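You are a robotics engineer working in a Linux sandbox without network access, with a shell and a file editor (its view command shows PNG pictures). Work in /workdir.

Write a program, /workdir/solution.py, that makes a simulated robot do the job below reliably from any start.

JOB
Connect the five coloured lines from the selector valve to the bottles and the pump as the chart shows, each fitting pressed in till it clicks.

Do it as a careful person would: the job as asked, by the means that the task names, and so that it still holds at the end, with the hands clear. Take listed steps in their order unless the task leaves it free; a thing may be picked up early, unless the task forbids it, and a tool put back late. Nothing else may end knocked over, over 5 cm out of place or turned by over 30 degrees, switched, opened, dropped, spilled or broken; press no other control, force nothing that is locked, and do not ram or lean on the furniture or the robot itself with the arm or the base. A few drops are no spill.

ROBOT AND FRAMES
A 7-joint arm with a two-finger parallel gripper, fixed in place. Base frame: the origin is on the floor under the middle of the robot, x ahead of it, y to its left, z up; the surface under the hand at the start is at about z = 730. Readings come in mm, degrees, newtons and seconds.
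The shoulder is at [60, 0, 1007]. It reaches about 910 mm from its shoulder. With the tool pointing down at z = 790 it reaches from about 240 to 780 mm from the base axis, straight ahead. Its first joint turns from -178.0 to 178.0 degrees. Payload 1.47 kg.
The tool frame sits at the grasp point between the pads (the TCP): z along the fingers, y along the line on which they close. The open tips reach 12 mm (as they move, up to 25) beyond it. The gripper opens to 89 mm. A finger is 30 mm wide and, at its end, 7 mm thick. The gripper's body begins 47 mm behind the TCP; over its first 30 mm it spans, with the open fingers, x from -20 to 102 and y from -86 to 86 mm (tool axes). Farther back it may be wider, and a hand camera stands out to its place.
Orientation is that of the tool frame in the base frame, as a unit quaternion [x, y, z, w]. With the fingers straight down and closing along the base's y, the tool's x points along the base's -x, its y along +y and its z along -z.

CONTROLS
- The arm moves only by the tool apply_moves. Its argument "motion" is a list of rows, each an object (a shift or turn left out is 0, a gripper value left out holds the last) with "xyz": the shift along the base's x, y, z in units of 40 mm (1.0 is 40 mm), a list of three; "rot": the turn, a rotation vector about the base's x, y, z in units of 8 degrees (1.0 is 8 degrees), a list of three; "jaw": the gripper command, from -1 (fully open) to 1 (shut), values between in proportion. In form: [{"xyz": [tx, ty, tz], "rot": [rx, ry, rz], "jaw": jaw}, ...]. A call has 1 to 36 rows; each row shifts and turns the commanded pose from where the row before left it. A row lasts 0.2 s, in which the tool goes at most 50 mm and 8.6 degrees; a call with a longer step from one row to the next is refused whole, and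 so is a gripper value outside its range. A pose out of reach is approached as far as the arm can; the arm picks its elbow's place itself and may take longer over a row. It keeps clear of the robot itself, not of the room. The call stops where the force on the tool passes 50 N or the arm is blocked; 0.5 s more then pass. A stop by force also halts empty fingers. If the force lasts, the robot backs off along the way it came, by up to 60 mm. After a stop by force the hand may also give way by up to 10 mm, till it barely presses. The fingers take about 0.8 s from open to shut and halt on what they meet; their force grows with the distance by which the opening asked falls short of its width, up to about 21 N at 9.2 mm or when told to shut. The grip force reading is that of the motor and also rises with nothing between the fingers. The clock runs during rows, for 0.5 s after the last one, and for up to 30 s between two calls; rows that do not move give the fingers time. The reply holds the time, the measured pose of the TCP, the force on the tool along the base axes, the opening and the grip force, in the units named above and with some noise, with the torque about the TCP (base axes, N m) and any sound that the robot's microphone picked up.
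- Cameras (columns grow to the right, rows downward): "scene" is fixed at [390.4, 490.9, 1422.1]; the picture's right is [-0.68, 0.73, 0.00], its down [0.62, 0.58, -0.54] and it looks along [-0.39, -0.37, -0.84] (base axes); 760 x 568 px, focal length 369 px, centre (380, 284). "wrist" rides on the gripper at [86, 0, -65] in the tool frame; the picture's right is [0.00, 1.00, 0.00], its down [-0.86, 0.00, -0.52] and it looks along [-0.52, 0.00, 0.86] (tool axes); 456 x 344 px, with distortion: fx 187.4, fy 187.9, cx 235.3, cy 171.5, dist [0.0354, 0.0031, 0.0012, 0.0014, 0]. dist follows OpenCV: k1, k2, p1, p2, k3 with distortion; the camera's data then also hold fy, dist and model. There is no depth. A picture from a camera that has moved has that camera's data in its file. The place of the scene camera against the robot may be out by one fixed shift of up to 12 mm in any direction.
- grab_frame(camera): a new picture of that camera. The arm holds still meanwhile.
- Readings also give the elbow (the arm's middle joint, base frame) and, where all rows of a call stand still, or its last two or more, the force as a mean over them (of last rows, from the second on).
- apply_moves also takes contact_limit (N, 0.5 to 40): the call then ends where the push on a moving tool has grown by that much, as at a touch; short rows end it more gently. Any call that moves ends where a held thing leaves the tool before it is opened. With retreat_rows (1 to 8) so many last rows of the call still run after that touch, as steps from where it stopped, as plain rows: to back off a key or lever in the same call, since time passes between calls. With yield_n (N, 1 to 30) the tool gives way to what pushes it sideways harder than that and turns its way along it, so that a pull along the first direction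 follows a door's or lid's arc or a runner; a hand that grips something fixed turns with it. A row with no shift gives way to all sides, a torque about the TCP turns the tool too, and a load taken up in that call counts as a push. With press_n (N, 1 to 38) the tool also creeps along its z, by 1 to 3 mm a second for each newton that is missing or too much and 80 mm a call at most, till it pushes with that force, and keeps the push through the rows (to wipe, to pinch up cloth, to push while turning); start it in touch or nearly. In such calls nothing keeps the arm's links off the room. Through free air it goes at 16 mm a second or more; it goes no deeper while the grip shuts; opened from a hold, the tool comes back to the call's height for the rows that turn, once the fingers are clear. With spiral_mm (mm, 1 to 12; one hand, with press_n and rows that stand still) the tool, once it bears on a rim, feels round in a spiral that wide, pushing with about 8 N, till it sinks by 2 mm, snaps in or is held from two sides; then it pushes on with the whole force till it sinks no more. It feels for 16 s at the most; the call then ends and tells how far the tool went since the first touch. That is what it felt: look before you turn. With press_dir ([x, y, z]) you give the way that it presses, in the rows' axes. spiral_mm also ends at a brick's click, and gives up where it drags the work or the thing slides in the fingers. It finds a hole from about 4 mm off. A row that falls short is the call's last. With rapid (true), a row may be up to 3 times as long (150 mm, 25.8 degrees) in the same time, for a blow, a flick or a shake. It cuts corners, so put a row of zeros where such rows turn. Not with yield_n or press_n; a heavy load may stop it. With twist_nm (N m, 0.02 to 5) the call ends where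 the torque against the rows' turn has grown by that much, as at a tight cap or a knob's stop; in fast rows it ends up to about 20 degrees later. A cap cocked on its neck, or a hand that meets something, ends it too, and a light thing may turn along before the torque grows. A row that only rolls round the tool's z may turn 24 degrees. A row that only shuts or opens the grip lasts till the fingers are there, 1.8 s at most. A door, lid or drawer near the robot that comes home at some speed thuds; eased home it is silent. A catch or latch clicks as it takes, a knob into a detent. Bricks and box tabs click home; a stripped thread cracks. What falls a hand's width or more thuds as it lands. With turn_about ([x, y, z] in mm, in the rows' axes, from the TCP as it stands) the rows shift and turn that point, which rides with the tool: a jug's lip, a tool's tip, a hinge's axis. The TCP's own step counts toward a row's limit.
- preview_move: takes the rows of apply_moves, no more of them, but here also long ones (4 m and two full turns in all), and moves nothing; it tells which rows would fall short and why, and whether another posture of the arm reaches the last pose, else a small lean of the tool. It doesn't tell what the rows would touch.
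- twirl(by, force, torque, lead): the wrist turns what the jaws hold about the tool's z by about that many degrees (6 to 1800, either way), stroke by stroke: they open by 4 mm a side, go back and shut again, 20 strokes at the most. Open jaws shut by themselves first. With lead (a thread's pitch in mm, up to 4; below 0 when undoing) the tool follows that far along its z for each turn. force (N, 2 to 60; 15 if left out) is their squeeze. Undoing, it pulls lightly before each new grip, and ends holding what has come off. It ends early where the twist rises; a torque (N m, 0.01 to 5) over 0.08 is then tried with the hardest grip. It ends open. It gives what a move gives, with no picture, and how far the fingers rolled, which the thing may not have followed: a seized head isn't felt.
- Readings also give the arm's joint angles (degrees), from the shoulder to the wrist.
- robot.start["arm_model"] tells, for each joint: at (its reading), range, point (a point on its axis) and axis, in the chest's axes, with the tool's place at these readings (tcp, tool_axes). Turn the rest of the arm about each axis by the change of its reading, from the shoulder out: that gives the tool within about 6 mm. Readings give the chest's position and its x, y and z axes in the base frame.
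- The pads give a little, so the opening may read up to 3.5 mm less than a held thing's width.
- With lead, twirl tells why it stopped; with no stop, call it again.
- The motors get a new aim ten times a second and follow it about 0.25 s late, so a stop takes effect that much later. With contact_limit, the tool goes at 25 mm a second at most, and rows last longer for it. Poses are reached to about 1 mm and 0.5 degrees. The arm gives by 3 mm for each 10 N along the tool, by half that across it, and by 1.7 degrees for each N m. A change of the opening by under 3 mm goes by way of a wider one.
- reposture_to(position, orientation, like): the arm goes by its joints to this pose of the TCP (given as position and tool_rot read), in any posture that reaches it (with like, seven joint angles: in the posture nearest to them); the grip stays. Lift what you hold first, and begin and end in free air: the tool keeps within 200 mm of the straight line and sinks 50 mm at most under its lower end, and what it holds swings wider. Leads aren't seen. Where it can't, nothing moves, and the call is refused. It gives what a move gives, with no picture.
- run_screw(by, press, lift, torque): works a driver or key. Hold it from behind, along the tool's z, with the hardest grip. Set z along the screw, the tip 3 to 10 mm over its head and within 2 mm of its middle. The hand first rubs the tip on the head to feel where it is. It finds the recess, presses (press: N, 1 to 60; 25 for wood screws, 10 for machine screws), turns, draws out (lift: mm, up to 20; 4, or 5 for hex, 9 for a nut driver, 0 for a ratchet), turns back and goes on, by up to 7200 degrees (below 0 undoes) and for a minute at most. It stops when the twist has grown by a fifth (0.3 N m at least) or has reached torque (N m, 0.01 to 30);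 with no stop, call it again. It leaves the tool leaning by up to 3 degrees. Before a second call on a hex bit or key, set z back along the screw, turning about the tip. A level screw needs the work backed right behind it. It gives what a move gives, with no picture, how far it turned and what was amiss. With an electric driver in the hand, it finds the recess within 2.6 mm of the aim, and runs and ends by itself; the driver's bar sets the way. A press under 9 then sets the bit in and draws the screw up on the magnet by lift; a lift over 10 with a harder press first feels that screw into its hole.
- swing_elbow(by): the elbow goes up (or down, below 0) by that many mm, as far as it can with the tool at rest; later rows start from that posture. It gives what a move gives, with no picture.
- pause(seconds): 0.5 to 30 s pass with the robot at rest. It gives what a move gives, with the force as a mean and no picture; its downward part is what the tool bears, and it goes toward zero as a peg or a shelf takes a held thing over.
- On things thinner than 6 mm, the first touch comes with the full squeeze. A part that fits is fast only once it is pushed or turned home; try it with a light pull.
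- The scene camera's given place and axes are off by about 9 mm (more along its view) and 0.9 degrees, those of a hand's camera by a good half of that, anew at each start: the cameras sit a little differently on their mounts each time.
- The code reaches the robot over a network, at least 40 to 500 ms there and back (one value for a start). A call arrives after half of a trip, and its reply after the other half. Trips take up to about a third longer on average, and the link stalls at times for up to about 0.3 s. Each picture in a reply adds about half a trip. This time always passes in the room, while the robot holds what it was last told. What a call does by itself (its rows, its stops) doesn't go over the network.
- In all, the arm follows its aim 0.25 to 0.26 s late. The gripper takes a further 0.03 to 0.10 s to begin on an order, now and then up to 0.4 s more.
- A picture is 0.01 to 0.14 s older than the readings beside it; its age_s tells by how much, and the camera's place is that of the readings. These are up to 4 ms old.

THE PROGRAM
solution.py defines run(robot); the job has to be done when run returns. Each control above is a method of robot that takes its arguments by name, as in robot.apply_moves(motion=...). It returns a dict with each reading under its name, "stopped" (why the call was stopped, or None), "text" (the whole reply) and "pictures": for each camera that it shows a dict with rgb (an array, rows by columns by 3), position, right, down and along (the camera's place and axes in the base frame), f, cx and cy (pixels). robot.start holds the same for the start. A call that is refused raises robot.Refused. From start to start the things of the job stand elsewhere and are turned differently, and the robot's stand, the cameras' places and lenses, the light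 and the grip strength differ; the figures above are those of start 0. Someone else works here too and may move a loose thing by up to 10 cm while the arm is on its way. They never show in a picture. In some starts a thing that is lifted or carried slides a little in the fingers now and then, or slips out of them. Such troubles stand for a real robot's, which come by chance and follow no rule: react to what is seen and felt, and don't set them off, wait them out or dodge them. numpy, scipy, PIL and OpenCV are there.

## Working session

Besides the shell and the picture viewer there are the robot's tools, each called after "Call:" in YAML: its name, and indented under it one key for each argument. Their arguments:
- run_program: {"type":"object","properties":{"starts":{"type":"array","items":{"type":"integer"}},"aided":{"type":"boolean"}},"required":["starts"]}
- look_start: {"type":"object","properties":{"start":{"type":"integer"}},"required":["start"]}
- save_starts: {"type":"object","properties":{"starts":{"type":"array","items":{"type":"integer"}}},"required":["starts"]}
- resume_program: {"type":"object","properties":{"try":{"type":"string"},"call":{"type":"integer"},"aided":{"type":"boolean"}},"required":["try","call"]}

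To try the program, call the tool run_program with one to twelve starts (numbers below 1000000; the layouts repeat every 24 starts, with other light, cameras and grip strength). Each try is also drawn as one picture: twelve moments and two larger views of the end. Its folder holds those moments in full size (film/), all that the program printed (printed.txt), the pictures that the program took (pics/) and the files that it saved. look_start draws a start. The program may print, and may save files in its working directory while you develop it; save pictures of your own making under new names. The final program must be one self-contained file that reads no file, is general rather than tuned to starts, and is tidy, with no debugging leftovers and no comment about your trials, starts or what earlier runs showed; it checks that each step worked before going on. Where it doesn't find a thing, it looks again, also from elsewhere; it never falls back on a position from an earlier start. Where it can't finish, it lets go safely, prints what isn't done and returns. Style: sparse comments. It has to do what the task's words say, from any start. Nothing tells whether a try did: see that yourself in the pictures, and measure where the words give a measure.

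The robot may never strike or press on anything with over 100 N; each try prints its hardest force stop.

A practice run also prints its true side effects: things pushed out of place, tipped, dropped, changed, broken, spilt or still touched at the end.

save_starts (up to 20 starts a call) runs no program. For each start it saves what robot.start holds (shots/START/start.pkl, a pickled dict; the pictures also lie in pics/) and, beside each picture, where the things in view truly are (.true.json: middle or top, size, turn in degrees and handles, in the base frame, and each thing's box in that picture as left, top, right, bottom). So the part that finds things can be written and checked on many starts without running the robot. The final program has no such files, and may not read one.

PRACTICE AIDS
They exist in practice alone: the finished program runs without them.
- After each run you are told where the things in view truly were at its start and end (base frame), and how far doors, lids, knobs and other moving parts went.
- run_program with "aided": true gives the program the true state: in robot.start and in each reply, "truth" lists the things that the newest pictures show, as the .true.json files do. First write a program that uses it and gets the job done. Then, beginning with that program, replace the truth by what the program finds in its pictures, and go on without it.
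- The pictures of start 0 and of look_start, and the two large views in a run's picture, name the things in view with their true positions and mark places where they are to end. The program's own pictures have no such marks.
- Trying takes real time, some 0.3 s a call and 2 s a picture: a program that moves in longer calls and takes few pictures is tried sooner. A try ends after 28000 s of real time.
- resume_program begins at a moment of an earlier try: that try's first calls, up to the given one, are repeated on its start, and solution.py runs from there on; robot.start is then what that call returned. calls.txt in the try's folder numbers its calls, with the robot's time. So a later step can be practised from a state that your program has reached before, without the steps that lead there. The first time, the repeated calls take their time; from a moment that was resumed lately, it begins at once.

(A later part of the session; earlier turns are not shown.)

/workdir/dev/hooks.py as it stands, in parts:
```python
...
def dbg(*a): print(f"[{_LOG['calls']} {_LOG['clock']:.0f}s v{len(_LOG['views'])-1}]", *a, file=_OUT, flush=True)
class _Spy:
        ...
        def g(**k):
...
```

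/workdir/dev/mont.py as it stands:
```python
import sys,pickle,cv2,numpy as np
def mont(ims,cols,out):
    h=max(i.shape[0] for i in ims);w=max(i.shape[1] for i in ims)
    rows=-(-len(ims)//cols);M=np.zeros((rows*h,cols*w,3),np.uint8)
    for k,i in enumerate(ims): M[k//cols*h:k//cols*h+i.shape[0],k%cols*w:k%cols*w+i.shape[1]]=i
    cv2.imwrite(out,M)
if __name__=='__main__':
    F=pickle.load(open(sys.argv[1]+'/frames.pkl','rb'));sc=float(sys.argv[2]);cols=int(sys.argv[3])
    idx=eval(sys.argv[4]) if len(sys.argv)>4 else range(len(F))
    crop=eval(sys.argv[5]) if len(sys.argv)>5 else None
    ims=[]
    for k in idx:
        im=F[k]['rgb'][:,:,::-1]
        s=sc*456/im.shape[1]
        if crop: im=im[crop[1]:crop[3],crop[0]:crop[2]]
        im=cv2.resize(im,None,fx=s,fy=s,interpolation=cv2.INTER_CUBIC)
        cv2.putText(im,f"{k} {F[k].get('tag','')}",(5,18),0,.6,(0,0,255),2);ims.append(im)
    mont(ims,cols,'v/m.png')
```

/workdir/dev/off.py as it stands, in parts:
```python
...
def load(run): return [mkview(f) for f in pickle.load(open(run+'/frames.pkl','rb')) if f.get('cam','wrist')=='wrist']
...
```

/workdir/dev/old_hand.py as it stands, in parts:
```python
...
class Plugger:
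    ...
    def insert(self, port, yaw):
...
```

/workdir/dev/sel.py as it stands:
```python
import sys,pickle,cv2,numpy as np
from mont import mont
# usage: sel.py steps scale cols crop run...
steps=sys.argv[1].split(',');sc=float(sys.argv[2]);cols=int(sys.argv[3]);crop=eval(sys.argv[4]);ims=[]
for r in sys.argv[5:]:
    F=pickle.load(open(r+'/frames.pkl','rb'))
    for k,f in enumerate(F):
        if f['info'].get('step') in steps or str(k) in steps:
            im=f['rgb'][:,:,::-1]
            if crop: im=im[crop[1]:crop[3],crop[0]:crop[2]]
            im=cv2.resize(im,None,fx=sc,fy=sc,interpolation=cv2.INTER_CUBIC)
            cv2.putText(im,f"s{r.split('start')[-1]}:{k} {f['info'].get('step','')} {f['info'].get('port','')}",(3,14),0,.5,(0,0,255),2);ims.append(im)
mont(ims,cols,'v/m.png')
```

```bash
cd /workdir && python3 dev/sel.py 35,37,38,39,40,42 1.3 3 None runs/030_start34; cat dev/held.py; cat dev/off.py
```

```text
from off import *
for r in sorted(sum([glob.glob(g) for g in sys.argv[1:]],[])):
    F=pickle.load(open(r+'/frames.pkl','rb'))
    for k,f in enumerate(F):
        if f['info'].get('step')=='front' and F[k-1]['info'].get('step')=='grasp' and f['truth']:
            c,ax=f['info']['held']; o=[]
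            for g in (F[k-1],f):
                P=[(np.array(t['centre'])-g['p'])@g['R'] for t in g['truth'] if t['name']==f['info']['colour']+' fitting']
                o.append(min(P,key=np.linalg.norm)-c if P else np.full(3,np.nan))
            if not np.linalg.norm(o[1])<1.8: print(r[5:],k,f['info']['colour'],f['info']['port'],o[0].round(1),o[1].round(1),F[k-1]['opening'],f['opening'])
import pickle,glob,types,sys,os,numpy as np,cv2
sys.path.insert(0,'/workdir/dev')
from mont import mont
np.set_printoptions(precision=2,suppress=True,linewidth=170)
S=types.ModuleType('S');sys.modules['S']=S
S.dbg=lambda *a:None
src=''.join(open(f).read() for f in sorted(glob.glob('/workdir/src/*.py')))
open('/tmp/S.py','w').write(src)
exec(compile(src,'/tmp/S.py','exec'),S.__dict__)
NS=types.SimpleNamespace
def mkview(f,cam=None):
    st=np.column_stack([f[k] for k in ('right','down','along')])
    nom=np.concatenate([(f['position']-f['p'])@st,np.zeros(3)])
    cam=cam or NS(mount=f.get('mount',nom),nominal=f.get('nominal',nom))
    cam.arm=NS(position=f['p'],axes=f['R'],opening=f['opening'])
    v=S.View(cam,f);v.f=f;return v
def load(run): return [mkview(f) for f in pickle.load(open(run+'/frames.pkl','rb')) if f.get('cam','wrist')=='wrist']
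def shot(s):
    d=pickle.load(open(f'/workdir/shots/{s}/start.pkl','rb'))
    return mkview(dict(d['pictures']['wrist'],p=np.array(d['position']),R=S.Rotation.from_quat(d['tool_rot']).as_matrix(),opening=d['opening']))
def bgr(x): return np.clip(x,0,255).astype(np.uint8)[:,:,::-1].copy()
def uv(p): return np.array([(p[0]+p[1])/2**.5,(p[1]-p[0])/2**.5,p[2]])
def benchof(V):
    inf=V[-1].f['info']; b=S.Bench.__new__(S.Bench); b.yaw=inf['yaw']
    b.ports=[S.Port(k,p,b.yaw,n) for k,p,n in inf['ports']]; b.valve_ports=b.ports[:5]
    if not any(p.kind=='pump' for p in b.ports): b.ports.append(S.Port('pump',S.at_height(b.valve-42*S.heading(b.yaw)-112*S.heading(b.yaw+90),830)))
    b.uv=lambda p:((np.array(p)-S.at_height(b.valve,730))@S.turn(b.yaw*S.UP)).round(1)
    return b
def draw(views,sets,sc=1,cols=3):
    ims=[]
    for v in views:
        im=cv2.resize(bgr(v.rgb),None,fx=sc,fy=sc)
        for P,c in sets:
            if len(P):
                for q in v.project(np.array(P)): cv2.circle(im,tuple(((q+.5)*sc).astype(int).tolist()),1,c,-1)
        ims.append(im)
    mont(ims,cols,'v/m.png')
def rounds(V):
    R={}
    for k,v in enumerate(V):
        if v.f['info'].get('step')=='overview': R.setdefault(v.f['info']['round'],[]).append(k)
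    return list(R.values())
```

View /workdir/v/m.png

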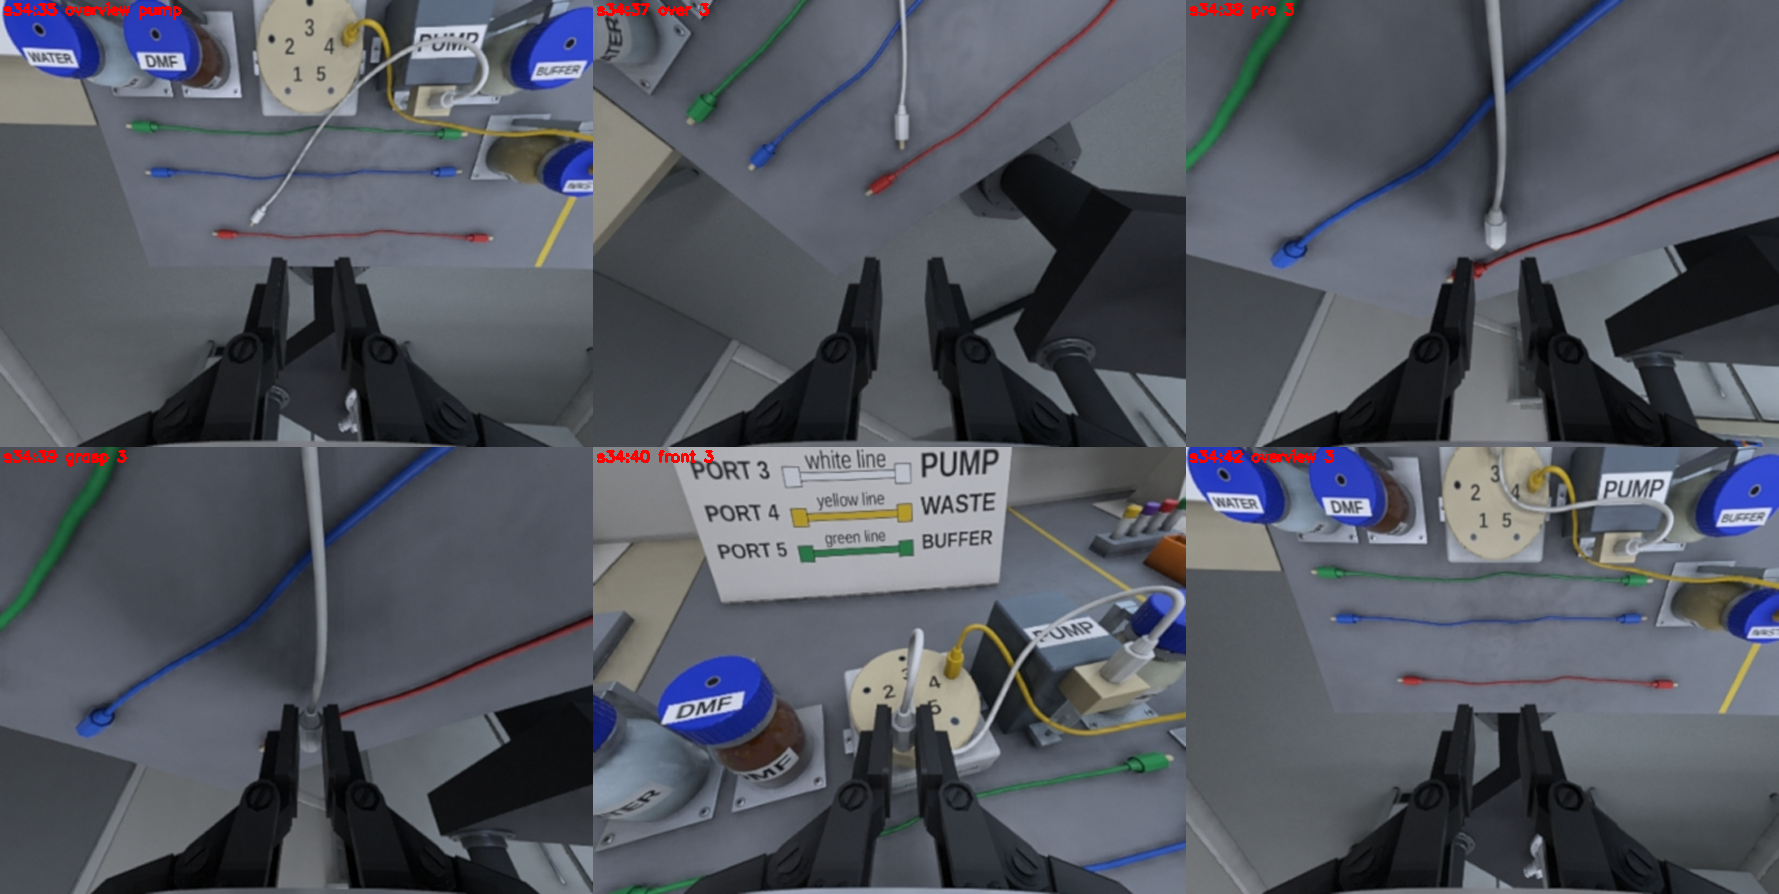

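```bash
cd /workdir && python3 dev/sel.py 47,54,68,94 4 2 "(120,110,340,250)" runs/030_start34; ls runs/030_start34/film; grep -h "fresh" runs/0{22,29,30}*/dbg.txt | wc -l; for f in runs/0{18,19,22,29,30}*/dbg.txt; do grep -A1 "MOVE white" $f | grep fresh | awk -v f=$f '{print f, $5, $(NF-1), $NF}'; done | awk '{printf "%s %s %s/%s; ", substr($1,6,length($1)-13), $2,$3,$4}'
```

```text
00_0s.png
01_47s.png
02_91s.png
03_168s.png
04_260s.png
05_403s.png
06_624s.png
07_773s.png
08_954s.png
09_1177s.png
10_1449s.png
11_1694s.png
230
018_start30 0.68 24/4; 018_start30 0.72 6/-2; 018_start33 0.65 7/4; 018_start33 0.67 4/0; 018_start41 0.73 10/10; 018_start41 0.67 19/-1; 018_start42 0.7 19/12; 018_start42 0.78 7/-4; 018_start43 0.71 9/6; 018_start43 0.71 7/0; 018_start44 0.67 5/5; 018_start44 0.64 4/0; 018_start47 0.69 16/5; 018_start47 0.73 8/-2; 018_start55 0.72 16/8; 018_start55 0.74 12/-2; 019_start25 0.74 8/2; 019_start25 0.77 7/-1; 019_start28 0.71 10/3; 019_start28 0.72 9/-2; 019_start29 0.74 10/10; 019_start29 0.68 21/-1; 019_start34 0.7 16/6; 019_start34 0.71 21/-2; 019_start35 0.66 9/7; 019_start35 0.65 6/-1; 019_start36 0.68 15/10; 019_start36 0.69 6/-3; 019_start37 0.67 14/9; 019_start37 0.67 5/0; 019_start38 0.69 7/3; 019_start38 0.74 15/-2; 019_start39 0.68 13/5; 019_start39 0.75 5/-1; 019_start40 0.71 7/10; 019_start40 0.71 12/-1; 019_start45 0.72 10/6; 019_start45 0.71 18/0; 019_start46 0.69 14/7; 019_start46 0.64 22/-1; 022_start100 0.73 24/10; 022_start100 0.74 10/-2; 022_start104 0.66 7/3; 022_start104 0.68 12/-1; 022_start106 0.71 11/8; 022_start106 0.68 22/0; 022_start108 0.7 6/9; 022_start108 0.67 21/-2; 022_start110 0.78 8/8; 022_start110 0.71 16/-1; 022_start96 0.68 10/5; 022_start96 0.67 21/0; 022_start98 0.68 11/8; 022_start98 0.7 7/-1; 029_start3025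 0.72 15/8; 029_start3025 0.71 8/-1; 029_start3038 0.74 12/8; 029_start3038 0.72 14/1; 029_start3043 0.71 11/8; 029_start3043 0.64 8/0; 029_start3047 0.62 9/6; 029_start3047 0.69 6/2; 029_start3104 0.74 9/6; 029_start3104 0.7 23/0; 029_start3116 0.69 27/9; 029_start3116 0.76 3/-2; 029_start3118 0.7 8/5; 029_start3118 0.68 11/0; 029_start99 0.81 2/-2; 029_start99 0.8 5/0; 030_start104 0.68 10/7; 030_start104 0.66 12/-1; 030_start106 0.73 10/7; 030_start106 0.69 21/0; 030_start3118 0.7 8/5; 030_start3118 0.66 21/-2; 030_start34 0.75 5/8; 030_start34 0.72 22/-2; 030_start4000 0.72 10/8; 030_start4000 0.68 17/1; 030_start4001 0.71 10/11; 030_start4001 0.68 14/-1; 030_start4002 0.74 14/10; 030_start4002 0.73 21/-2; 030_start4003 0.67 12/9; 030_start4003 0.7 6/1; 
```

View /workdir/v/m.png

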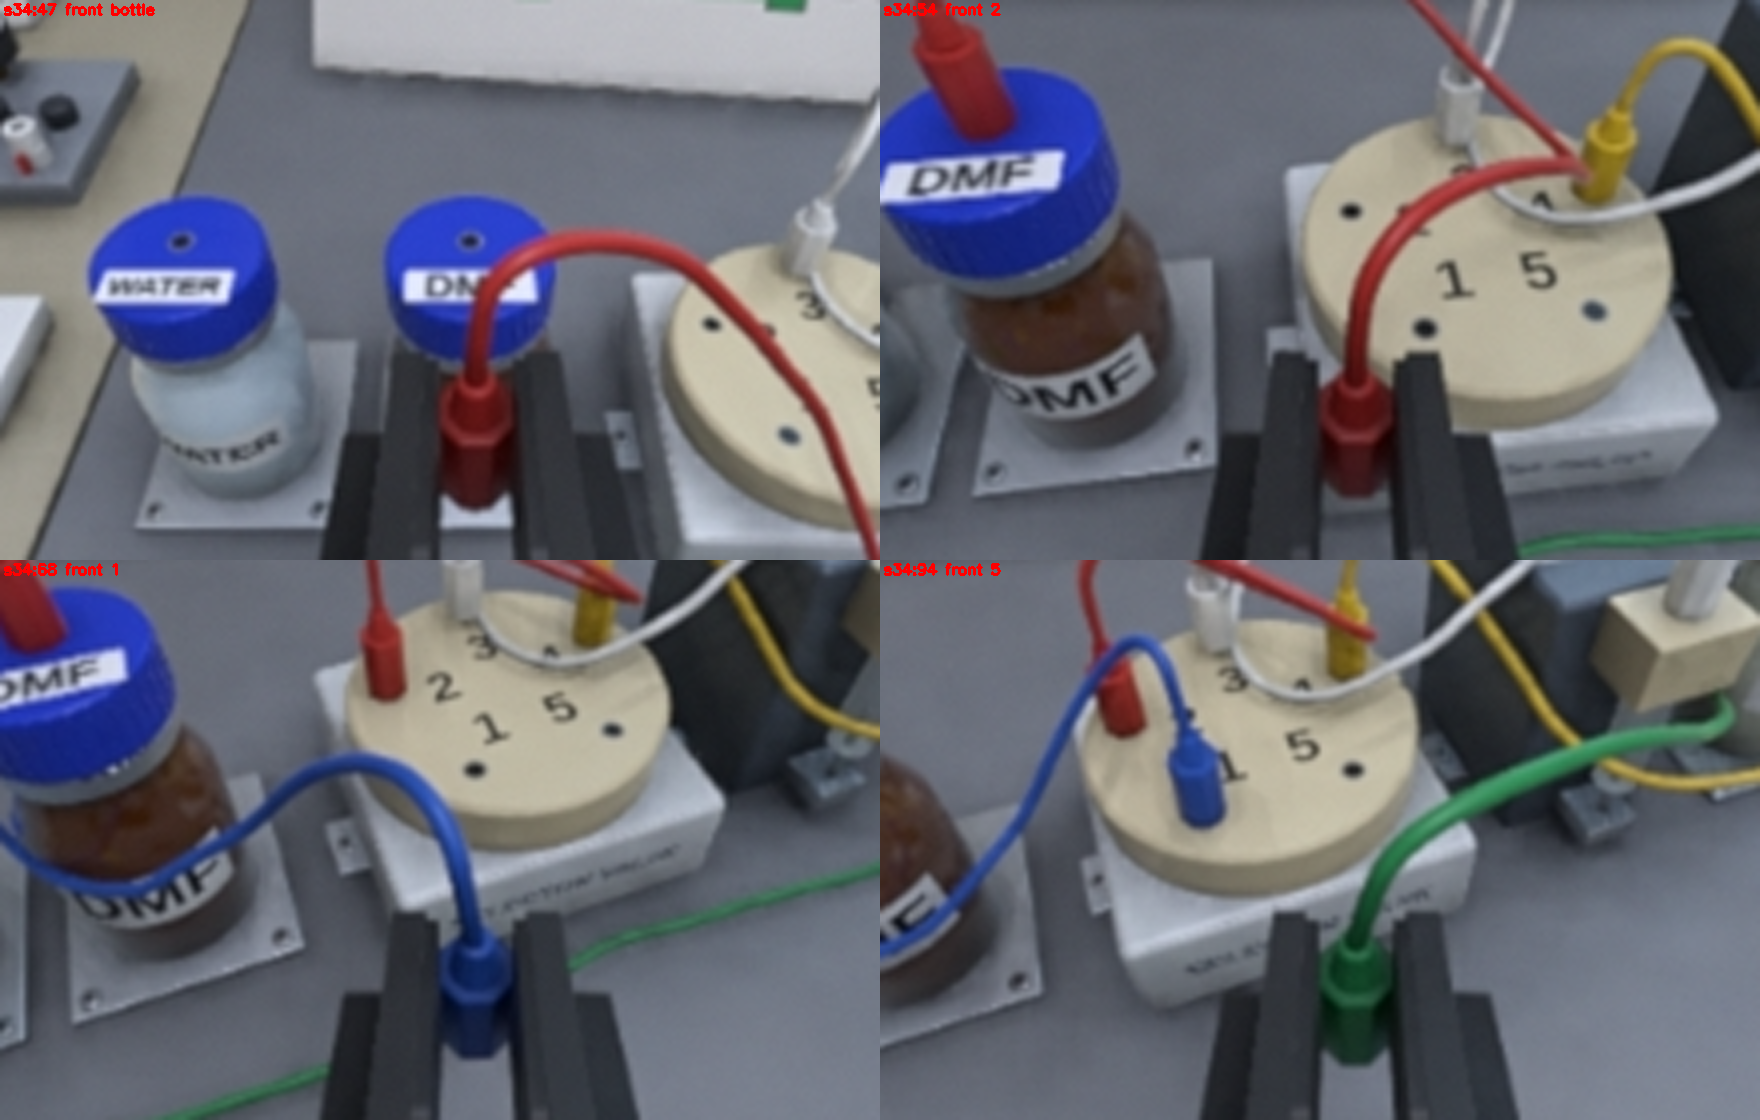

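```bash
cd /workdir && cat > dev/pstat.py <<'E'
import glob,re,sys,numpy as np
rows=[]
for f in sorted(sum([glob.glob(f'runs/{g}*/dbg.txt') for g in sys.argv[1:]],[])):
    L=open(f).read().splitlines(); mv=None
    for i,l in enumerate(L):
        m=re.search(r'MOVE (\w+) (\w+)',l)
        if m: mv=m.groups()
        if '] fresh' in l: dip=l.split()[-2:]
        if '] press' in l:
            t=np.array([[float(x) for x in p.split('/')] for p in re.findall(r'-?[\d.]+/-?[\d.]+',l)])
            snap='snap' in L[i-1]
            pull=float(L[i+1].split()[-1]) if snap and 'pull' in L[i+1] else np.nan
            rows.append((f[5:-8],mv,snap,t[:,1].max(),t[-1,0],pull,dip,l.split('press')[1]))
S=[r for r in rows if r[2]]
print(len(rows),len(S),np.percentile([r[3] for r in S],[0,5,50,90,95,99,100]),np.nanpercentile([r[5] for r in S],[0,5,50,90,95,99,100]))
for r in rows:
    if r[3]>13 or r[5]>0.8: print(*r)
E
python3 dev/pstat.py 018 019 022 029 030; python3 - <<'E'
import sys; sys.path.insert(0,'/workdir/dev')
from off import *
import re
for r in sorted(glob.glob('runs/01[89]*')):
    if not os.path.exists(r+'/frames.pkl'): continue
    F=pickle.load(open(r+'/frames.pkl','rb')); D={int(re.search(r'v(\d+)',l).group(1)):l.split()[-2:] for l in open(r+'/dbg.txt') if '] fresh' in l}
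    o=[]
    for k,f in enumerate(F):
        if f['info'].get('step')=='pre' and f.get('truth') and f['info']['colour']=='white' and k in D:
            P=[t for t in f['truth'] if t['name']=='white fitting']; t=min(P,key=lambda t:np.linalg.norm(np.array(t['centre'])-f['p']))
            o.append((D[k],t['centre'][2],t.get('size')))
    print(r[5:],o)
print(t)
E
```

```text
461 422 [ 4.3    8.8   10.2   11.4   12.8   16.553 20.   ] [-0.1    0.1    0.3    1.19   1.5    2.279  3.2  ]
018_start30 ('white', '3') True 10.3 9.2 1.3 ['6', '-2']  [0. 0.] -1.1/0.1 0.7/0.7 2.0/2.2 3.2/4.0 4.5/5.3 5.0/6.4 5.6/8.0 6.3/10.3 9.2/8.4 [ 0.01 -0.09] 12.4
018_start30 ('red', '2') True 9.7 9.6 1.0 ['4', '-1']  [0. 0.] -0.5/0.0 1.3/1.4 2.4/2.9 2.9/3.8 4.3/5.1 5.0/7.4 5.7/8.9 6.1/9.7 9.6/7.9 [0.35 0.04] 12.1
018_start30 ('green', 'bottle') True 10.8 10.1 1.6 ['7', '1']  [0. 0.] -0.5/0.1 1.0/1.0 1.9/3.0 3.5/4.2 4.7/7.0 5.6/9.0 6.2/10.8 10.1/7.9 [0.02 0.04] 12.6
018_start33 ('yellow', '4') True 10.7 10.4 1.3 ['3', '0']  [0. 0.] -0.5/-0.1 1.3/1.4 2.3/2.2 4.0/4.1 4.8/5.3 5.2/6.9 5.9/8.5 6.4/9.6 6.6/10.7 10.4/8.3 [0.73 0.33] 12.3
018_start33 ('white', '3') True 10.7 10.8 2.5 ['4', '0']  [0. 0.] -1.0/-0.2 1.2/0.0 2.6/1.7 3.4/3.1 5.2/5.5 5.6/6.3 6.3/8.5 7.2/10.7 10.8/8.3 [-0.29 -0.37] 12.4
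018_start33 ('blue', '1') True 9.7 9.7 1.4 ['5', '-2']  [0. 0.] -1.7/-0.2 0.8/1.2 1.9/3.1 2.4/3.7 3.7/5.0 4.3/6.7 5.2/8.5 5.8/9.7 9.7/8.1 [ 0.08 -0.2 ] 12.7
018_start33 ('green', 'bottle') True 11.7 9.8 0.9 ['6', '5']  [0. 0.] -0.1/0.3 1.0/1.6 2.5/3.4 3.3/4.1 3.7/4.8 5.1/7.7 5.5/9.8 6.4/11.7 9.8/10.5 [0.22 0.53] 13.0
018_start41 ('yellow', '4') True 9.7 8.0 1.3 ['4', '0']  [0. 0.] -0.8/0.0 0.7/1.6 2.0/3.4 3.2/4.8 3.7/6.4 4.9/8.5 5.5/9.7 8.0/8.3 [-0.42 -0.52] 12.4
018_start41 ('white', 'pump') True 13.3 9.8 0.2 ['10', '10']  [0. 0.] -1.0/-0.1 0.9/0.6 1.7/2.7 3.4/3.4 4.3/5.0 4.8/6.9 5.8/9.2 6.3/11.0 7.1/13.3 9.8/12.4 [1.25 0.26] 12.6
018_start41 ('green', '5') True 10.5 9.0 0.9 ['6', '-1']  [0. 0.] -0.7/0.3 0.8/2.1 2.0/4.0 3.6/5.7 4.1/7.2 4.5/8.7 5.4/10.5 9.0/8.4 [-0.1  -0.22] 12.3
018_start42 ('red', 'bottle') True 11.0 11.8 1.3 ['1', '2']  [0. 0.] 0.3/-0.2 1.9/0.6 3.7/2.2 5.2/4.0 5.9/6.0 6.8/7.7 7.4/8.9 8.0/11.0 11.8/8.2 [0.18 0.75] 12.3
018_start42 ('red', '2') True 11.2 10.2 2.0 ['3', '-2']  [0. 0.] -2.3/0.0 -0.2/0.1 1.2/1.8 3.0/3.3 4.1/4.3 5.1/6.6 6.2/9.8 6.7/11.2 10.2/8.0 [-0.13  0.36] 13.0
018_start42 ('white', 'pump') True 16.0 10.8 0.7 ['19', '12']  [ 1.72 -0.16] -0.6/0.0 1.1/-0.4 2.0/2.2 3.9/2.9 4.6/4.6 5.9/7.6 6.5/10.4 6.9/11.6 7.4/14.3 8.7/15.8 10.8/16.0 [1.98 0.97] 12.7
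018_start43 ('yellow', 'bottle') True 9.0 10.5 0.9 ['4', '2']  [0. 0.] -0.1/0.3 1.4/1.4 3.0/3.2 4.2/4.0 5.2/7.3 5.7/9.0 8.7/8.0 10.5/8.4 [0.02 1.07] 12.4
018_start43 ('white', 'pump') True 9.6 10.0 0.9 ['9', '6']  [0. 0.] -1.2/-0.3 0.1/0.2 2.3/2.0 4.2/4.2 5.1/6.9 6.2/9.6 8.1/8.9 10.0/8.8 [-0.16  0.02] 12.8
018_start44 ('yellow', 'bottle') True 10.3 10.2 1.5 ['4', '3']  [ 1.31 -1.12] -0.6/0.5 1.5/0.8 3.0/2.8 4.7/4.4 5.7/7.0 6.8/10.3 10.2/8.3 [1.24 0.01] 12.5
018_start44 ('white', '3') True 11.2 10.2 1.0 ['4', '0']  [0. 0.] -0.7/0.2 1.1/1.2 2.4/2.8 3.9/3.6 4.5/5.1 5.4/6.9 6.0/9.3 6.8/11.2 10.2/8.8 [0.05 0.24] 12.9
018_start44 ('red', 'bottle') True 9.7 10.2 1.1 ['4', '4']  [0. 0.] -0.2/0.0 1.5/1.2 2.9/3.0 4.1/3.9 4.7/5.8 5.1/6.5 5.9/8.3 6.4/9.7 10.2/8.6 [ 0.23 -0.2 ] 12.3
018_start44 ('red', '2') True 10.4 9.4 1.7 ['4', '-2']  [0. 0.] -0.0/-0.1 1.6/1.5 2.8/3.4 3.9/4.6 4.8/7.2 5.7/8.9 6.2/10.4 9.4/7.9 [-0.22  0.25] 12.9
018_start44 ('blue', '1') True 8.5 10.1 2.5 ['4', '-3']  [0. 0.] -0.1/0.3 0.1/4.7 3.2/3.8 4.5/5.8 5.0/6.8 5.4/8.5 8.2/8.5 10.1/7.9 [ 0.64 -0.12] 12.1
018_start44 ('green', 'bottle') True 10.1 10.0 1.0 ['4', '4']  [0. 0.] -0.9/-0.1 1.0/0.1 1.4/2.7 3.2/2.7 4.8/4.5 5.8/6.8 6.8/9.1 7.0/10.1 10.0/8.5 [1.22 1.02] 12.5
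018_start47 ('red', '2') True 10.4 10.6 1.8 ['4', '-1']  [0. 0.] -0.4/0.1 1.4/0.8 3.1/2.6 4.4/3.9 5.1/5.1 6.2/8.1 6.7/9.3 7.0/10.4 10.6/8.0 [-0.2 -0.7] 12.4
018_start47 ('yellow', 'bottle') True 8.9 9.7 1.5 ['5', '1']  [0. 0.] -0.3/0.1 1.3/2.2 2.5/3.5 3.5/4.3 4.2/6.3 5.7/8.8 7.9/8.3 9.7/8.9 [0.   0.26] 12.3
018_start47 ('blue', 'bottle') True 10.7 10.9 2.3 ['5', '4']  [0. 0.] -0.6/-0.1 0.9/0.2 2.1/1.9 3.4/3.0 4.3/4.1 5.2/6.0 5.8/7.6 6.6/9.7 7.1/10.7 10.9/8.3 [0.41 0.43] 12.7
018_start55 ('white', 'pump') True 15.8 10.1 0.5 ['16', '8']  [0. 0.] -0.2/0.2 1.0/2.3 1.4/5.4 3.5/3.4 4.2/5.1 4.9/7.5 5.5/9.6 6.2/12.1 6.7/14.5 8.3/15.7 10.1/15.8 [0.97 0.64] 12.4
018_start55 ('red', '2') True 10.2 10.2 1.2 ['4', '0']  [0. 0.] -1.4/-0.5 0.7/-0.1 2.2/1.6 2.8/2.9 4.3/4.8 5.2/6.9 5.9/8.9 6.3/10.2 10.2/7.9 [0.35 0.11] 12.2
018_start55 ('blue', '1') True 10.2 10.2 1.5 ['4', '-1']  [-1.7  -0.27] -0.8/0.1 0.6/-0.1 0.6/1.8 2.2/2.3 3.5/4.2 4.5/5.6 5.5/7.6 6.1/9.2 6.3/10.2 10.2/8.0 [-0.91 -1.19] 12.5
019_start25 ('blue', 'bottle') True 10.0 9.3 1.8 ['5', '4']  [0. 0.] -0.7/0.2 0.2/0.4 2.1/2.4 3.6/4.1 4.5/6.5 5.0/7.3 5.4/8.2 5.9/10.0 9.3/8.2 [0.4  0.54] 12.4
019_start25 ('blue', '1') True 9.2 9.8 1.8 ['5', '-1']  [0. 0.] -0.3/0.1 0.9/2.0 2.0/3.3 3.4/4.6 4.3/6.7 4.9/8.4 5.4/9.2 8.1/8.8 9.8/8.9 [ 0.08 -0.23] 12.4
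019_start28 ('red', 'bottle') True 9.2 10.6 1.3 ['3', '-1']  [0. 0.] -0.3/-0.7 1.5/-0.2 3.4/1.2 4.1/2.8 5.0/3.9 5.8/5.1 6.8/7.1 7.0/7.8 7.5/9.2 10.6/9.2 [0.19 0.1 ] 12.5
019_start28 ('blue', 'bottle') True 10.6 9.8 2.6 ['5', '3']  [0. 0.] -1.0/0.1 0.7/1.7 2.7/2.8 4.2/4.1 4.5/5.0 5.2/6.7 5.9/8.6 6.6/10.6 9.8/8.2 [0.31 0.57] 12.4
019_start29 ('white', '3') True 10.6 10.4 1.4 ['21', '-1']  [0. 0.] -0.8/0.0 1.5/1.2 2.8/2.7 3.9/4.2 5.0/5.8 5.7/7.1 6.3/9.0 7.1/10.6 10.4/8.5 [-0.48 -0.7 ] 12.5
019_start29 ('red', 'bottle') True 10.2 11.1 1.4 ['4', '3']  [0. 0.] -1.4/-0.1 1.0/0.3 2.3/1.7 3.0/2.8 4.7/3.9 5.2/5.4 5.8/7.1 6.6/8.5 7.2/10.2 11.1/8.3 [-0.47 -0.38] 12.4
019_start34 ('yellow', '4') True 11.1 10.0 1.4 ['4', '0']  [0. 0.] -1.1/0.1 0.7/0.8 2.0/2.3 2.9/3.7 4.3/5.6 4.6/6.1 5.6/9.1 6.4/11.1 10.0/8.0 [0.16 0.03] 12.3
019_start34 ('white', 'pump') True 13.2 9.9 0.1 ['16', '6']  [0. 0.] -1.1/-0.4 1.3/-0.2 2.4/1.9 3.8/3.2 4.5/4.4 5.2/6.1 5.9/9.0 6.7/10.6 7.4/13.2 9.9/11.8 [1.3  0.22] 12.7
019_start34 ('white', '3') True 9.1 9.5 1.0 ['21', '-2']  [0. 0.] -0.6/-0.1 1.6/1.7 2.5/3.2 3.3/3.7 4.0/5.2 4.6/6.5 5.0/8.3 5.5/9.1 9.5/8.2 [-0.44 -0.06] 12.2
019_start34 ('red', 'bottle') True 12.1 8.3 0.9 ['3', '0']  [1.66 0.47] -0.9/1.3 -0.2/2.7 1.3/3.2 2.7/5.1 3.5/6.8 3.9/8.9 4.4/10.0 5.4/12.1 8.3/10.3 [1.39 1.37] 12.5
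019_start34 ('green', 'bottle') True 9.8 9.2 2.2 ['5', '3']  [0. 0.] -1.1/-0.1 0.4/0.9 1.7/2.9 3.0/3.8 3.5/5.4 4.5/8.2 5.2/9.7 7.7/8.4 9.2/9.8 [-0.17  0.25] 12.2
019_start35 ('white', '3') True 10.2 9.7 1.2 ['6', '-1']  [0. 0.] -0.6/-0.0 1.0/0.9 2.4/3.1 3.5/4.0 4.4/5.6 5.0/7.3 5.9/8.8 6.3/10.2 9.7/8.2 [-0.54 -0.66] 12.6
019_start35 ('red', 'bottle') True 10.6 10.6 1.4 ['3', '5']  [0. 0.] -0.3/-0.1 1.6/1.0 2.6/2.5 4.0/3.9 4.7/5.2 5.4/7.6 6.3/8.6 6.9/10.6 10.6/8.6 [0.31 0.03] 12.6
019_start35 ('red', '2') True 8.6 10.3 1.0 ['3', '-1']  [0. 0.] -1.1/-0.3 1.1/0.8 2.4/2.3 3.2/4.3 4.4/5.0 5.3/7.0 5.8/8.6 8.9/8.2 10.3/7.7 [-0.41 -0.38] 12.3
019_start35 ('green', '5') True 10.2 9.0 1.1 ['3', '-1']  [0. 0.] -1.5/-0.1 0.5/0.4 1.9/2.1 3.6/3.7 4.1/6.1 5.2/7.6 5.7/10.2 9.0/7.4 [ 0.74 -0.19] 12.3
019_start36 ('yellow', 'bottle') True 13.2 10.8 0.5 ['6', '8']  [0. 0.] -0.2/0.1 1.4/1.3 3.1/2.4 4.8/4.5 5.5/6.9 6.5/9.4 7.3/11.3 9.3/10.2 10.8/13.2 [ 0.52 -0.22] 12.6
019_start37 ('yellow', '4') True 10.4 9.6 1.1 ['4', '-9']  [0. 0.] -0.4/0.3 0.9/1.7 2.2/2.8 3.6/4.0 4.4/5.2 5.2/7.4 5.9/9.1 6.4/10.4 9.6/8.2 [0.13 0.22] 12.5
019_start37 ('white', '3') True 9.7 10.2 3.2 ['5', '0']  [0. 0.] -0.9/0.1 1.1/0.5 2.6/1.8 4.5/4.3 5.2/6.4 5.5/7.5 6.0/9.1 6.7/9.7 10.2/7.9 [-1.08 -0.15] 12.5
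019_start37 ('red', 'bottle') True 10.1 11.4 1.2 ['3', '0']  [0. 0.] -1.5/0.2 0.8/0.1 2.1/1.3 3.6/2.8 4.7/3.8 5.9/6.2 6.3/7.5 7.0/9.0 7.5/10.1 11.4/8.8 [-0.45 -0.62] 12.5
019_start37 ('red', '2') True 10.3 10.3 1.0 ['5', '-1']  [0. 0.] -0.5/-0.2 1.7/1.4 2.5/3.0 3.7/3.8 4.4/5.6 4.9/7.0 5.9/8.9 6.4/10.3 10.3/8.4 [-0.2  -0.26] 12.3
019_start37 ('blue', '1') True 10.7 9.4 2.2 ['8', '1']  [0. 0.] -0.9/-0.2 0.7/1.7 1.8/3.0 3.1/4.4 3.8/6.3 4.8/7.9 5.1/8.9 5.8/10.7 9.4/8.7 [-0.46 -0.73] 12.8
019_start37 ('green', 'bottle') True 10.5 9.7 1.3 ['4', '4']  [0. 0.] -0.0/0.9 1.6/1.6 2.6/3.3 3.9/5.2 4.4/6.6 5.5/9.2 6.0/10.5 9.7/8.7 [0.08 0.09] 12.4
019_start39 ('white', '3') True 10.1 10.5 1.7 ['5', '-1']  [0. 0.] -1.2/-0.1 0.8/0.7 2.0/2.2 3.3/3.4 4.3/4.3 5.3/6.8 6.1/8.9 6.5/10.1 10.5/8.2 [-0.29 -0.15] 12.5
019_start39 ('blue', 'bottle') True 9.8 9.4 1.5 ['4', '3']  [0. 0.] -0.2/0.1 1.3/1.9 1.9/2.7 3.1/3.9 3.7/5.6 4.1/6.8 4.6/8.2 5.4/9.8 9.4/8.5 [0.76 0.12] 12.4
019_start39 ('blue', '1') True 9.8 9.3 1.5 ['5', '-1']  [0. 0.] -0.7/-0.4 1.2/1.5 2.5/3.3 3.8/4.5 4.8/6.9 5.4/8.6 5.9/9.8 9.3/7.9 [-0.48 -0.51] 12.5
019_start39 ('green', '5') True 10.4 9.7 1.5 ['4', '1']  [0. 0.] -0.8/0.3 0.6/0.9 1.8/3.0 3.0/4.0 4.3/5.7 5.0/8.0 5.8/9.7 6.0/10.4 9.7/8.4 [ 0.08 -0.1 ] 13.0
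019_start40 ('yellow', 'bottle') True 15.8 10.0 0.3 ['5', '6']  [0. 0.] -0.3/-0.2 1.0/0.6 1.7/4.7 4.1/4.2 4.9/6.8 5.6/9.5 6.7/13.2 8.0/15.8 10.0/15.2 [ 1.5  -0.42] 12.4
019_start40 ('white', '3') True 10.1 10.4 1.2 ['12', '-1']  [0. 0.] -0.8/-0.1 0.7/-0.1 2.0/1.2 2.9/2.7 4.2/4.0 5.3/5.8 5.9/8.0 6.9/10.1 10.4/7.9 [-0.28 -0.07] 12.1
019_start40 ('red', 'bottle') True 10.6 10.3 1.2 ['4', '4']  [0. 0.] -1.2/0.0 1.3/0.3 3.1/2.5 3.8/4.2 4.9/4.7 5.7/6.7 6.4/8.8 6.9/10.6 10.3/8.0 [0.13 0.13] 12.4
019_start40 ('red', '2') True 10.5 10.1 0.9 ['3', '-2']  [0. 0.] -0.8/-0.3 0.5/-0.3 2.5/2.3 4.2/3.4 5.0/5.2 5.4/7.2 5.9/8.2 6.9/10.5 10.1/7.6 [-0.24 -0.13] 12.5
019_start40 ('green', 'bottle') True 9.6 10.2 1.0 ['1', '1']  [0. 0.] -0.7/-0.0 1.4/0.5 2.8/2.2 4.3/3.8 5.2/6.2 6.0/8.2 6.5/9.6 10.2/8.0 [0.05 0.8 ] 12.5
019_start45 ('white', '3') True 10.8 9.8 1.1 ['18', '0']  [0. 0.] -0.4/0.3 1.4/1.2 2.7/3.0 4.1/4.2 4.7/6.0 5.5/8.0 5.9/9.3 6.4/10.8 9.8/9.1 [ 0.3  -0.34] 12.6
019_start45 ('red', 'bottle') True 10.6 10.9 0.9 ['4', '4']  [0. 0.] -0.4/0.7 1.1/1.4 2.6/2.8 4.0/4.3 4.8/5.6 5.3/7.4 5.9/8.6 6.9/10.6 10.9/8.7 [-0.17 -0.09] 12.4
019_start45 ('blue', 'bottle') True 9.6 10.8 0.9 ['3', '0']  [0. 0.] -0.1/0.2 1.6/0.4 3.5/2.1 4.4/3.6 5.8/5.6 6.2/6.4 6.9/7.8 7.4/9.6 10.8/8.6 [0.2  0.11] 12.5
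019_start46 ('red', 'bottle') True 9.7 11.8 1.5 ['3', '5']  [0. 0.] -0.4/-0.2 1.7/-0.1 2.4/0.4 4.3/2.6 6.1/4.0 6.8/5.7 7.3/7.4 7.8/8.8 8.2/9.7 11.8/8.5 [0.41 0.28] 12.2
019_start46 ('red', '2') True 9.8 10.2 1.5 ['4', '-2']  [0. 0.] -0.5/-0.1 1.6/1.0 3.0/2.9 4.4/4.0 4.8/5.1 5.7/7.0 6.1/8.3 6.6/9.8 10.2/8.1 [0.28 0.09] 12.4
019_start46 ('blue', 'bottle') True 10.6 10.1 1.0 ['4', '6']  [0. 0.] -0.4/0.0 0.6/1.1 2.6/2.6 3.4/4.2 4.1/4.6 5.2/7.2 5.3/7.0 5.6/9.2 6.5/10.6 10.1/10.2 [0.52 0.22] 12.3
019_start46 ('blue', '1') True 9.6 8.4 1.7 ['4', '-2']  [0. 0.] -0.3/0.1 1.1/1.8 1.9/3.2 3.8/4.7 4.3/6.1 4.5/7.2 5.6/9.6 8.4/8.5 [-0.52 -0.48] 12.4
022_start100 ('white', 'pump') True 18.3 10.5 0.1 ['24', '10']  -0.4/-0.2 1.5/0.7 1.8/3.1 2.1/5.8 4.8/5.2 5.3/8.3 5.7/10.3 6.6/12.3 7.0/14.2 7.2/15.1 8.9/17.7 10.5/18.3 [1.25 0.55] 12.7
022_start104 ('yellow', '4') True 10.0 7.6 1.1 ['3', '1']  -1.1/1.0 0.3/2.7 1.3/4.0 2.3/5.2 3.0/7.3 3.4/8.2 4.0/10.0 7.6/8.2 [-0.26 -0.16] 12.6
022_start104 ('red', 'bottle') True 9.4 10.4 1.1 ['5', '5']  -0.2/-0.1 1.1/1.2 3.0/2.7 3.8/4.1 4.9/5.3 5.2/6.1 6.1/7.8 6.6/9.4 10.4/8.2 [-0.29 -0.31] 12.4
022_start104 ('red', '2') True 10.4 9.3 0.9 ['4', '-2']  -1.1/0.1 0.8/0.6 2.2/2.4 3.4/3.4 4.2/5.1 5.5/7.6 6.0/8.9 6.4/10.4 9.3/8.3 [0.19 0.43] 12.9
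022_start106 ('yellow', '4') True 8.7 9.1 1.3 ['4', '-7']  -1.1/-0.4 1.1/0.9 1.7/1.7 2.7/3.3 4.0/4.5 4.8/6.2 5.6/8.0 5.9/8.7 9.1/7.7 [-0.32 -0.01] 12.5
022_start106 ('white', 'pump') True 13.2 9.8 0.1 ['11', '8']  0.3/0.0 1.8/0.8 3.0/2.2 4.0/4.1 5.3/5.9 5.6/6.4 6.3/9.3 7.0/11.5 7.3/13.2 9.8/12.6 [0.04 0.51] 12.3
022_start108 ('yellow', '4') True 10.6 10.2 1.1 ['3', '1']  -0.5/0.1 1.5/0.9 2.8/2.8 3.8/3.6 4.0/4.1 5.0/6.7 5.7/8.3 6.5/10.6 10.2/7.8 [-0.71 -0.17] 12.8
022_start110 ('red', 'bottle') True 10.2 9.5 1.1 ['5', '4']  -0.4/0.0 -0.2/2.9 2.1/2.3 3.5/3.8 4.0/5.2 4.5/6.4 5.3/8.1 6.2/10.2 9.5/8.0 [0.88 0.59] 12.4
022_start110 ('blue', 'bottle') True 16.7 8.6 0.1 ['6', '6']  -0.4/0.4 0.1/1.6 0.5/4.8 2.7/6.0 3.3/6.1 3.6/7.5 4.4/9.8 4.7/10.9 5.0/13.3 5.4/14.7 6.0/16.6 8.6/16.7 [-0.46  0.46] 12.4
022_start96 ('green', 'bottle') True 10.6 10.2 0.9 ['7', '4']  -0.6/0.4 0.7/3.0 2.5/4.2 3.7/4.2 4.8/6.1 5.6/8.5 6.2/10.4 8.8/9.3 10.2/10.6 [0.69 0.27] 12.3
029_start3038 ('red', 'bottle') True 10.5 11.0 1.2 ['5', '4']  -0.0/0.1 0.9/1.0 1.1/4.6 3.3/4.3 4.6/4.0 5.6/6.4 6.3/7.9 7.3/10.5 11.0/8.0 [0.59 1.58] 12.5
029_start3047 ('blue', 'bottle') True 10.2 11.5 1.1 ['3', '1']  -0.8/0.3 1.1/0.5 1.2/3.1 3.5/2.9 4.7/3.8 5.4/5.0 5.6/6.0 6.4/8.0 6.8/9.1 7.4/10.2 11.5/8.9 [-0.27  0.42] 12.6
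029_start3047 ('green', 'bottle') True 15.2 9.9 0.4 ['8', '7']  -1.1/0.3 0.5/1.0 0.8/3.3 3.1/4.4 3.6/3.5 4.5/6.6 5.4/9.8 6.3/11.5 6.4/14.2 8.9/14.4 9.9/15.2 [0.36 0.31] 12.4
029_start3116 ('white', 'pump') False 20.0 9.6 nan ['27', '9']  -1.2/-0.2 0.8/-0.0 3.0/2.0 4.6/2.8 5.3/4.6 6.0/8.0 6.8/10.9 7.3/12.7 7.8/15.9 8.3/17.6 9.6/20.0 [0.43 1.02] 12.5
029_start3116 ('white', 'pump') True 17.2 11.0 0.2 ['27', '9']  -0.1/0.0 2.0/0.1 3.3/1.8 4.6/4.2 5.5/5.6 6.2/8.6 6.9/10.4 7.3/12.4 7.7/15.7 10.0/17.2 11.0/15.8 [-0.07  0.82] 12.7
029_start3116 ('red', '2') True 10.3 10.0 0.9 ['4', '-2']  0.1/0.1 1.5/1.2 2.7/3.2 3.2/3.8 4.4/5.7 5.1/7.6 5.7/8.9 6.4/10.3 10.0/8.2 [-0.04 -0.37] 12.5
029_start99 ('white', '3') True 13.9 10.3 0.2 ['5', '0']  -0.7/0.1 1.2/0.1 2.8/2.1 4.2/4.1 5.3/4.4 5.8/6.6 6.2/8.0 6.5/8.6 7.5/10.8 9.9/9.9 10.1/12.0 10.3/13.9 [-0.73 -1.02] 12.4
029_start99 ('blue', '1') True 9.6 7.9 0.9 ['3', '1']  -0.4/0.9 0.9/2.3 2.0/4.0 3.0/4.8 4.3/7.8 5.1/9.6 7.9/8.6 [0.6  0.07] 12.6
030_start104 ('blue', 'bottle') True 13.4 9.1 0.1 ['7', '6']  -0.6/0.5 -0.3/2.8 0.3/4.6 2.2/3.0 3.2/4.7 3.7/6.8 4.2/8.6 4.8/9.7 5.2/11.8 5.6/12.4 8.0/12.9 9.1/13.4 [0.77 0.85] 12.3
030_start104 ('blue', '1') True 9.8 7.8 1.1 ['4', '3']  -1.2/-0.1 0.4/1.6 1.5/3.2 2.7/4.0 3.3/6.0 4.0/7.3 4.6/9.8 7.8/8.4 [0.03 0.36] 12.9
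030_start106 ('yellow', 'bottle') True 14.0 9.6 0.2 ['4', '6']  -1.0/0.1 0.5/2.3 0.8/4.0 3.4/3.8 4.0/5.0 4.9/8.0 5.3/9.6 6.0/12.0 7.8/14.0 9.6/13.4 [-0.78  0.79] 12.3
030_start106 ('white', 'pump') True 13.6 9.3 0.0 ['10', '7']  -0.5/-0.6 1.1/-0.2 2.0/1.7 3.5/3.9 4.4/5.7 5.4/7.6 5.8/9.1 6.3/11.2 7.0/13.6 9.3/11.5 [0.74 0.4 ] 12.4
030_start106 ('green', 'bottle') True 13.6 8.3 0.1 ['4', '3']  -1.4/0.1 -0.2/2.2 0.0/3.9 2.1/3.4 2.9/5.2 3.7/7.0 4.6/9.6 5.0/12.1 5.5/13.6 8.3/12.8 [-0.14  1.1 ] 12.2
030_start34 ('yellow', 'bottle') True 13.6 8.7 0.1 ['5', '8']  -0.2/-0.3 1.4/1.4 2.7/4.2 3.4/5.4 4.3/8.0 5.2/10.6 5.7/12.5 6.0/13.5 8.7/13.6 [-1.17  0.56] 12.3
030_start34 ('white', '3') False 19.1 9.8 nan ['22', '-2']  -0.6/0.1 1.1/0.4 2.5/2.6 4.3/3.7 5.0/5.0 5.7/7.0 6.2/8.3 6.6/9.3 8.1/10.5 8.6/11.1 8.8/13.2 9.2/15.4 9.6/17.4 9.8/19.1 [-0.36 -0.67] 12.7
030_start34 ('white', '3') True 20.0 10.8 1.7 ['22', '-2']  0.1/-0.1 1.7/0.5 2.9/2.2 3.8/3.6 5.0/4.7 5.5/6.0 6.3/8.1 6.8/9.5 8.2/11.3 8.3/12.5 8.7/14.3 8.8/15.8 9.2/17.5 9.8/19.4 10.8/20.0 [-1.56 -1.17] 12.8
030_start4001 ('white', 'pump') True 16.9 8.1 0.3 ['10', '11']  -0.6/1.3 1.0/3.6 1.9/4.9 2.7/7.1 3.1/8.8 3.7/10.5 4.4/12.8 4.8/13.7 6.8/16.6 8.1/16.9 [ 0.47 -0.11] 12.4
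030_start4003 ('white', '3') True 10.1 9.9 1.2 ['6', '1']  -0.5/0.2 1.1/1.3 2.6/2.8 4.0/4.2 5.4/6.3 5.9/7.9 6.3/10.1 9.9/8.7 [-0.08 -0.1 ] 12.4
018_start30 [(['24', '4'], 736.0, [14.0, 14.0, 40.0]), (['6', '-2'], 736.0, [14.0, 14.0, 40.0])]
018_start33 [(['7', '4'], 736.0, [14.0, 14.0, 40.0]), (['4', '0'], 736.0, [14.0, 14.0, 40.0])]
018_start41 [(['10', '10'], 736.0, [14.0, 14.0, 40.0]), (['19', '-1'], 736.0, [14.0, 14.0, 40.0])]
018_start42 [(['19', '12'], 736.0, [14.0, 14.0, 40.0]), (['7', '-4'], 736.0, [14.0, 14.0, 40.0])]
018_start43 [(['9', '6'], 736.0, [14.0, 14.0, 40.0]), (['7', '0'], 736.0, [14.0, 14.0, 40.0])]
018_start44 [(['5', '5'], 736.0, [14.0, 14.0, 40.0]), (['4', '0'], 736.0, [14.0, 14.0, 40.0])]
018_start47 [(['16', '5'], 736.0, [14.0, 14.0, 40.0]), (['8', '-2'], 736.0, [14.0, 14.0, 40.0])]
018_start55 [(['16', '8'], 736.0, [14.0, 14.0, 40.0]), (['12', '-2'], 736.0, [14.0, 14.0, 40.0])]
019_start25 [(['8', '2'], 736.0, [14.0, 14.0, 40.0]), (['7', '-1'], 736.0, [14.0, 14.0, 40.0])]
019_start28 []
019_start29 [(['10', '10'], 736.0, [14.0, 14.0, 40.0]), (['21', '-1'], 736.0, [14.0, 14.0, 40.0])]
019_start34 [(['16', '6'], 736.0, [14.0, 14.0, 40.0]), (['21', '-2'], 736.0, [14.0, 14.0, 40.0])]
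019_start35 [(['9', '7'], 736.0, [14.0, 14.0, 40.0]), (['6', '-1'], 736.0, [14.0, 14.0, 40.0])]
019_start36 [(['15', '10'], 736.0, [14.0, 14.0, 40.0]), (['6', '-3'], 736.0, [14.0, 14.0, 40.0])]
019_start37 [(['14', '9'], 736.0, [14.0, 14.0, 40.0]), (['5', '0'], 736.0, [14.0, 14.0, 40.0])]
019_start38 []
019_start39 [(['13', '5'], 736.0, [14.0, 14.0, 40.0]), (['5', '-1'], 736.0, [14.0, 14.0, 40.0])]
019_start40 [(['7', '10'], 736.0, [14.0, 14.0, 40.0]), (['12', '-1'], 736.0, [14.0, 14.0, 40.0])]
019_start45 [(['10', '6'], 736.0, [14.0, 14.0, 40.0]), (['18', '0'], 736.0, [14.0, 14.0, 40.0])]
019_start46 [(['14', '7'], 736.0, [14.0, 14.0, 40.0]), (['22', '-1'], 736.0, [14.0, 14.0, 40.0])]
{'name': 'white fitting', 'centre': [61.0, 586.0, 736.0], 'size': [14.0, 14.0, 40.0], 'yaw': -86.0, 'tilt': 90, 'foot_top_z': [727.0, 745.0]}
```

```bash
cd /workdir && cat > dev/mkpicks.py <<'E'
from off import *
import re
out=[]
for r in sorted(glob.glob('runs/01[4-9]*')+glob.glob('runs/02[01]*')):
    if not os.path.exists(r+'/frames.pkl'): continue
    F=pickle.load(open(r+'/frames.pkl','rb'))
    if not any(f.get('truth') for f in F) or 'ports' not in F[-1]['info']: continue
    D={int(re.search(r'v(\d+)',l).group(1)):l.split()[-2:] for l in open(r+'/dbg.txt') if '] fresh' in l}
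    for k,f in enumerate(F):
        if f['info'].get('step')=='pre' and f.get('truth') and k in D and F[k-1]['info'].get('step')=='over':
            c=f['info']['colour']; P=[t for g in (f,F[k-1]) for t in g['truth'] if t['name']==c+' fitting']
            if not P: continue
            t=min(P,key=lambda t:np.linalg.norm(np.array(t['centre'])-f['p']))
            if np.linalg.norm(np.array(t['centre'])-f['p'])>90: continue
            rd=F[k-2]['info'].get('round'); ov=[g for g in F[:k-1] if g['info'].get('step')=='overview' and g['info'].get('round')==rd]
            out.append(dict(run=r,k=k,c=c,t=t,views=[F[k-1],f]+ov,d=D[k],last=dict(info=F[-1]['info'])))
            if abs(t.get('tilt',0)-90)>3: print(r[5:],k,c,t.get('tilt'),t['centre'][2],D[k])
print(len(out)); pickle.dump(out,open('/tmp/picks.pkl','wb'))
import collections; print(collections.Counter(o['t'].get('tilt') for o in out))
E
python3 dev/mkpicks.py
```

```text
Traceback (most recent call last):
  File "/workdir/dev/mkpicks.py", line 8, in <module>
    D={int(re.search(r'v(\d+)',l).group(1)):l.split()[-2:] for l in open(r+'/dbg.txt') if '] fresh' in l}
                                                                    ~~~~^^^^^^^^^^^^^^
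FileNotFoundError: [Errno 2] No such file or directory: 'runs/014_start16/dbg.txt'
```

```bash
cd /workdir && sed -i "s|if not os.path.exists(r+'/frames.pkl'): continue|if not os.path.exists(r+'/frames.pkl') or not os.path.exists(r+'/dbg.txt'): continue|" dev/mkpicks.py && python3 dev/mkpicks.py
```

```text
016_start3 28 yellow 85 737.0 ['7', '5']
017_start26 25 red 86 737.0 ['7', '5']
017_start30 53 yellow 86 737.0 ['6', '4']
017_start32 25 yellow 86 737.0 ['7', '5']
325
Counter({90: 307, 89: 7, 88: 4, 86: 3, 87: 2, 85: 1, 91: 1})
```

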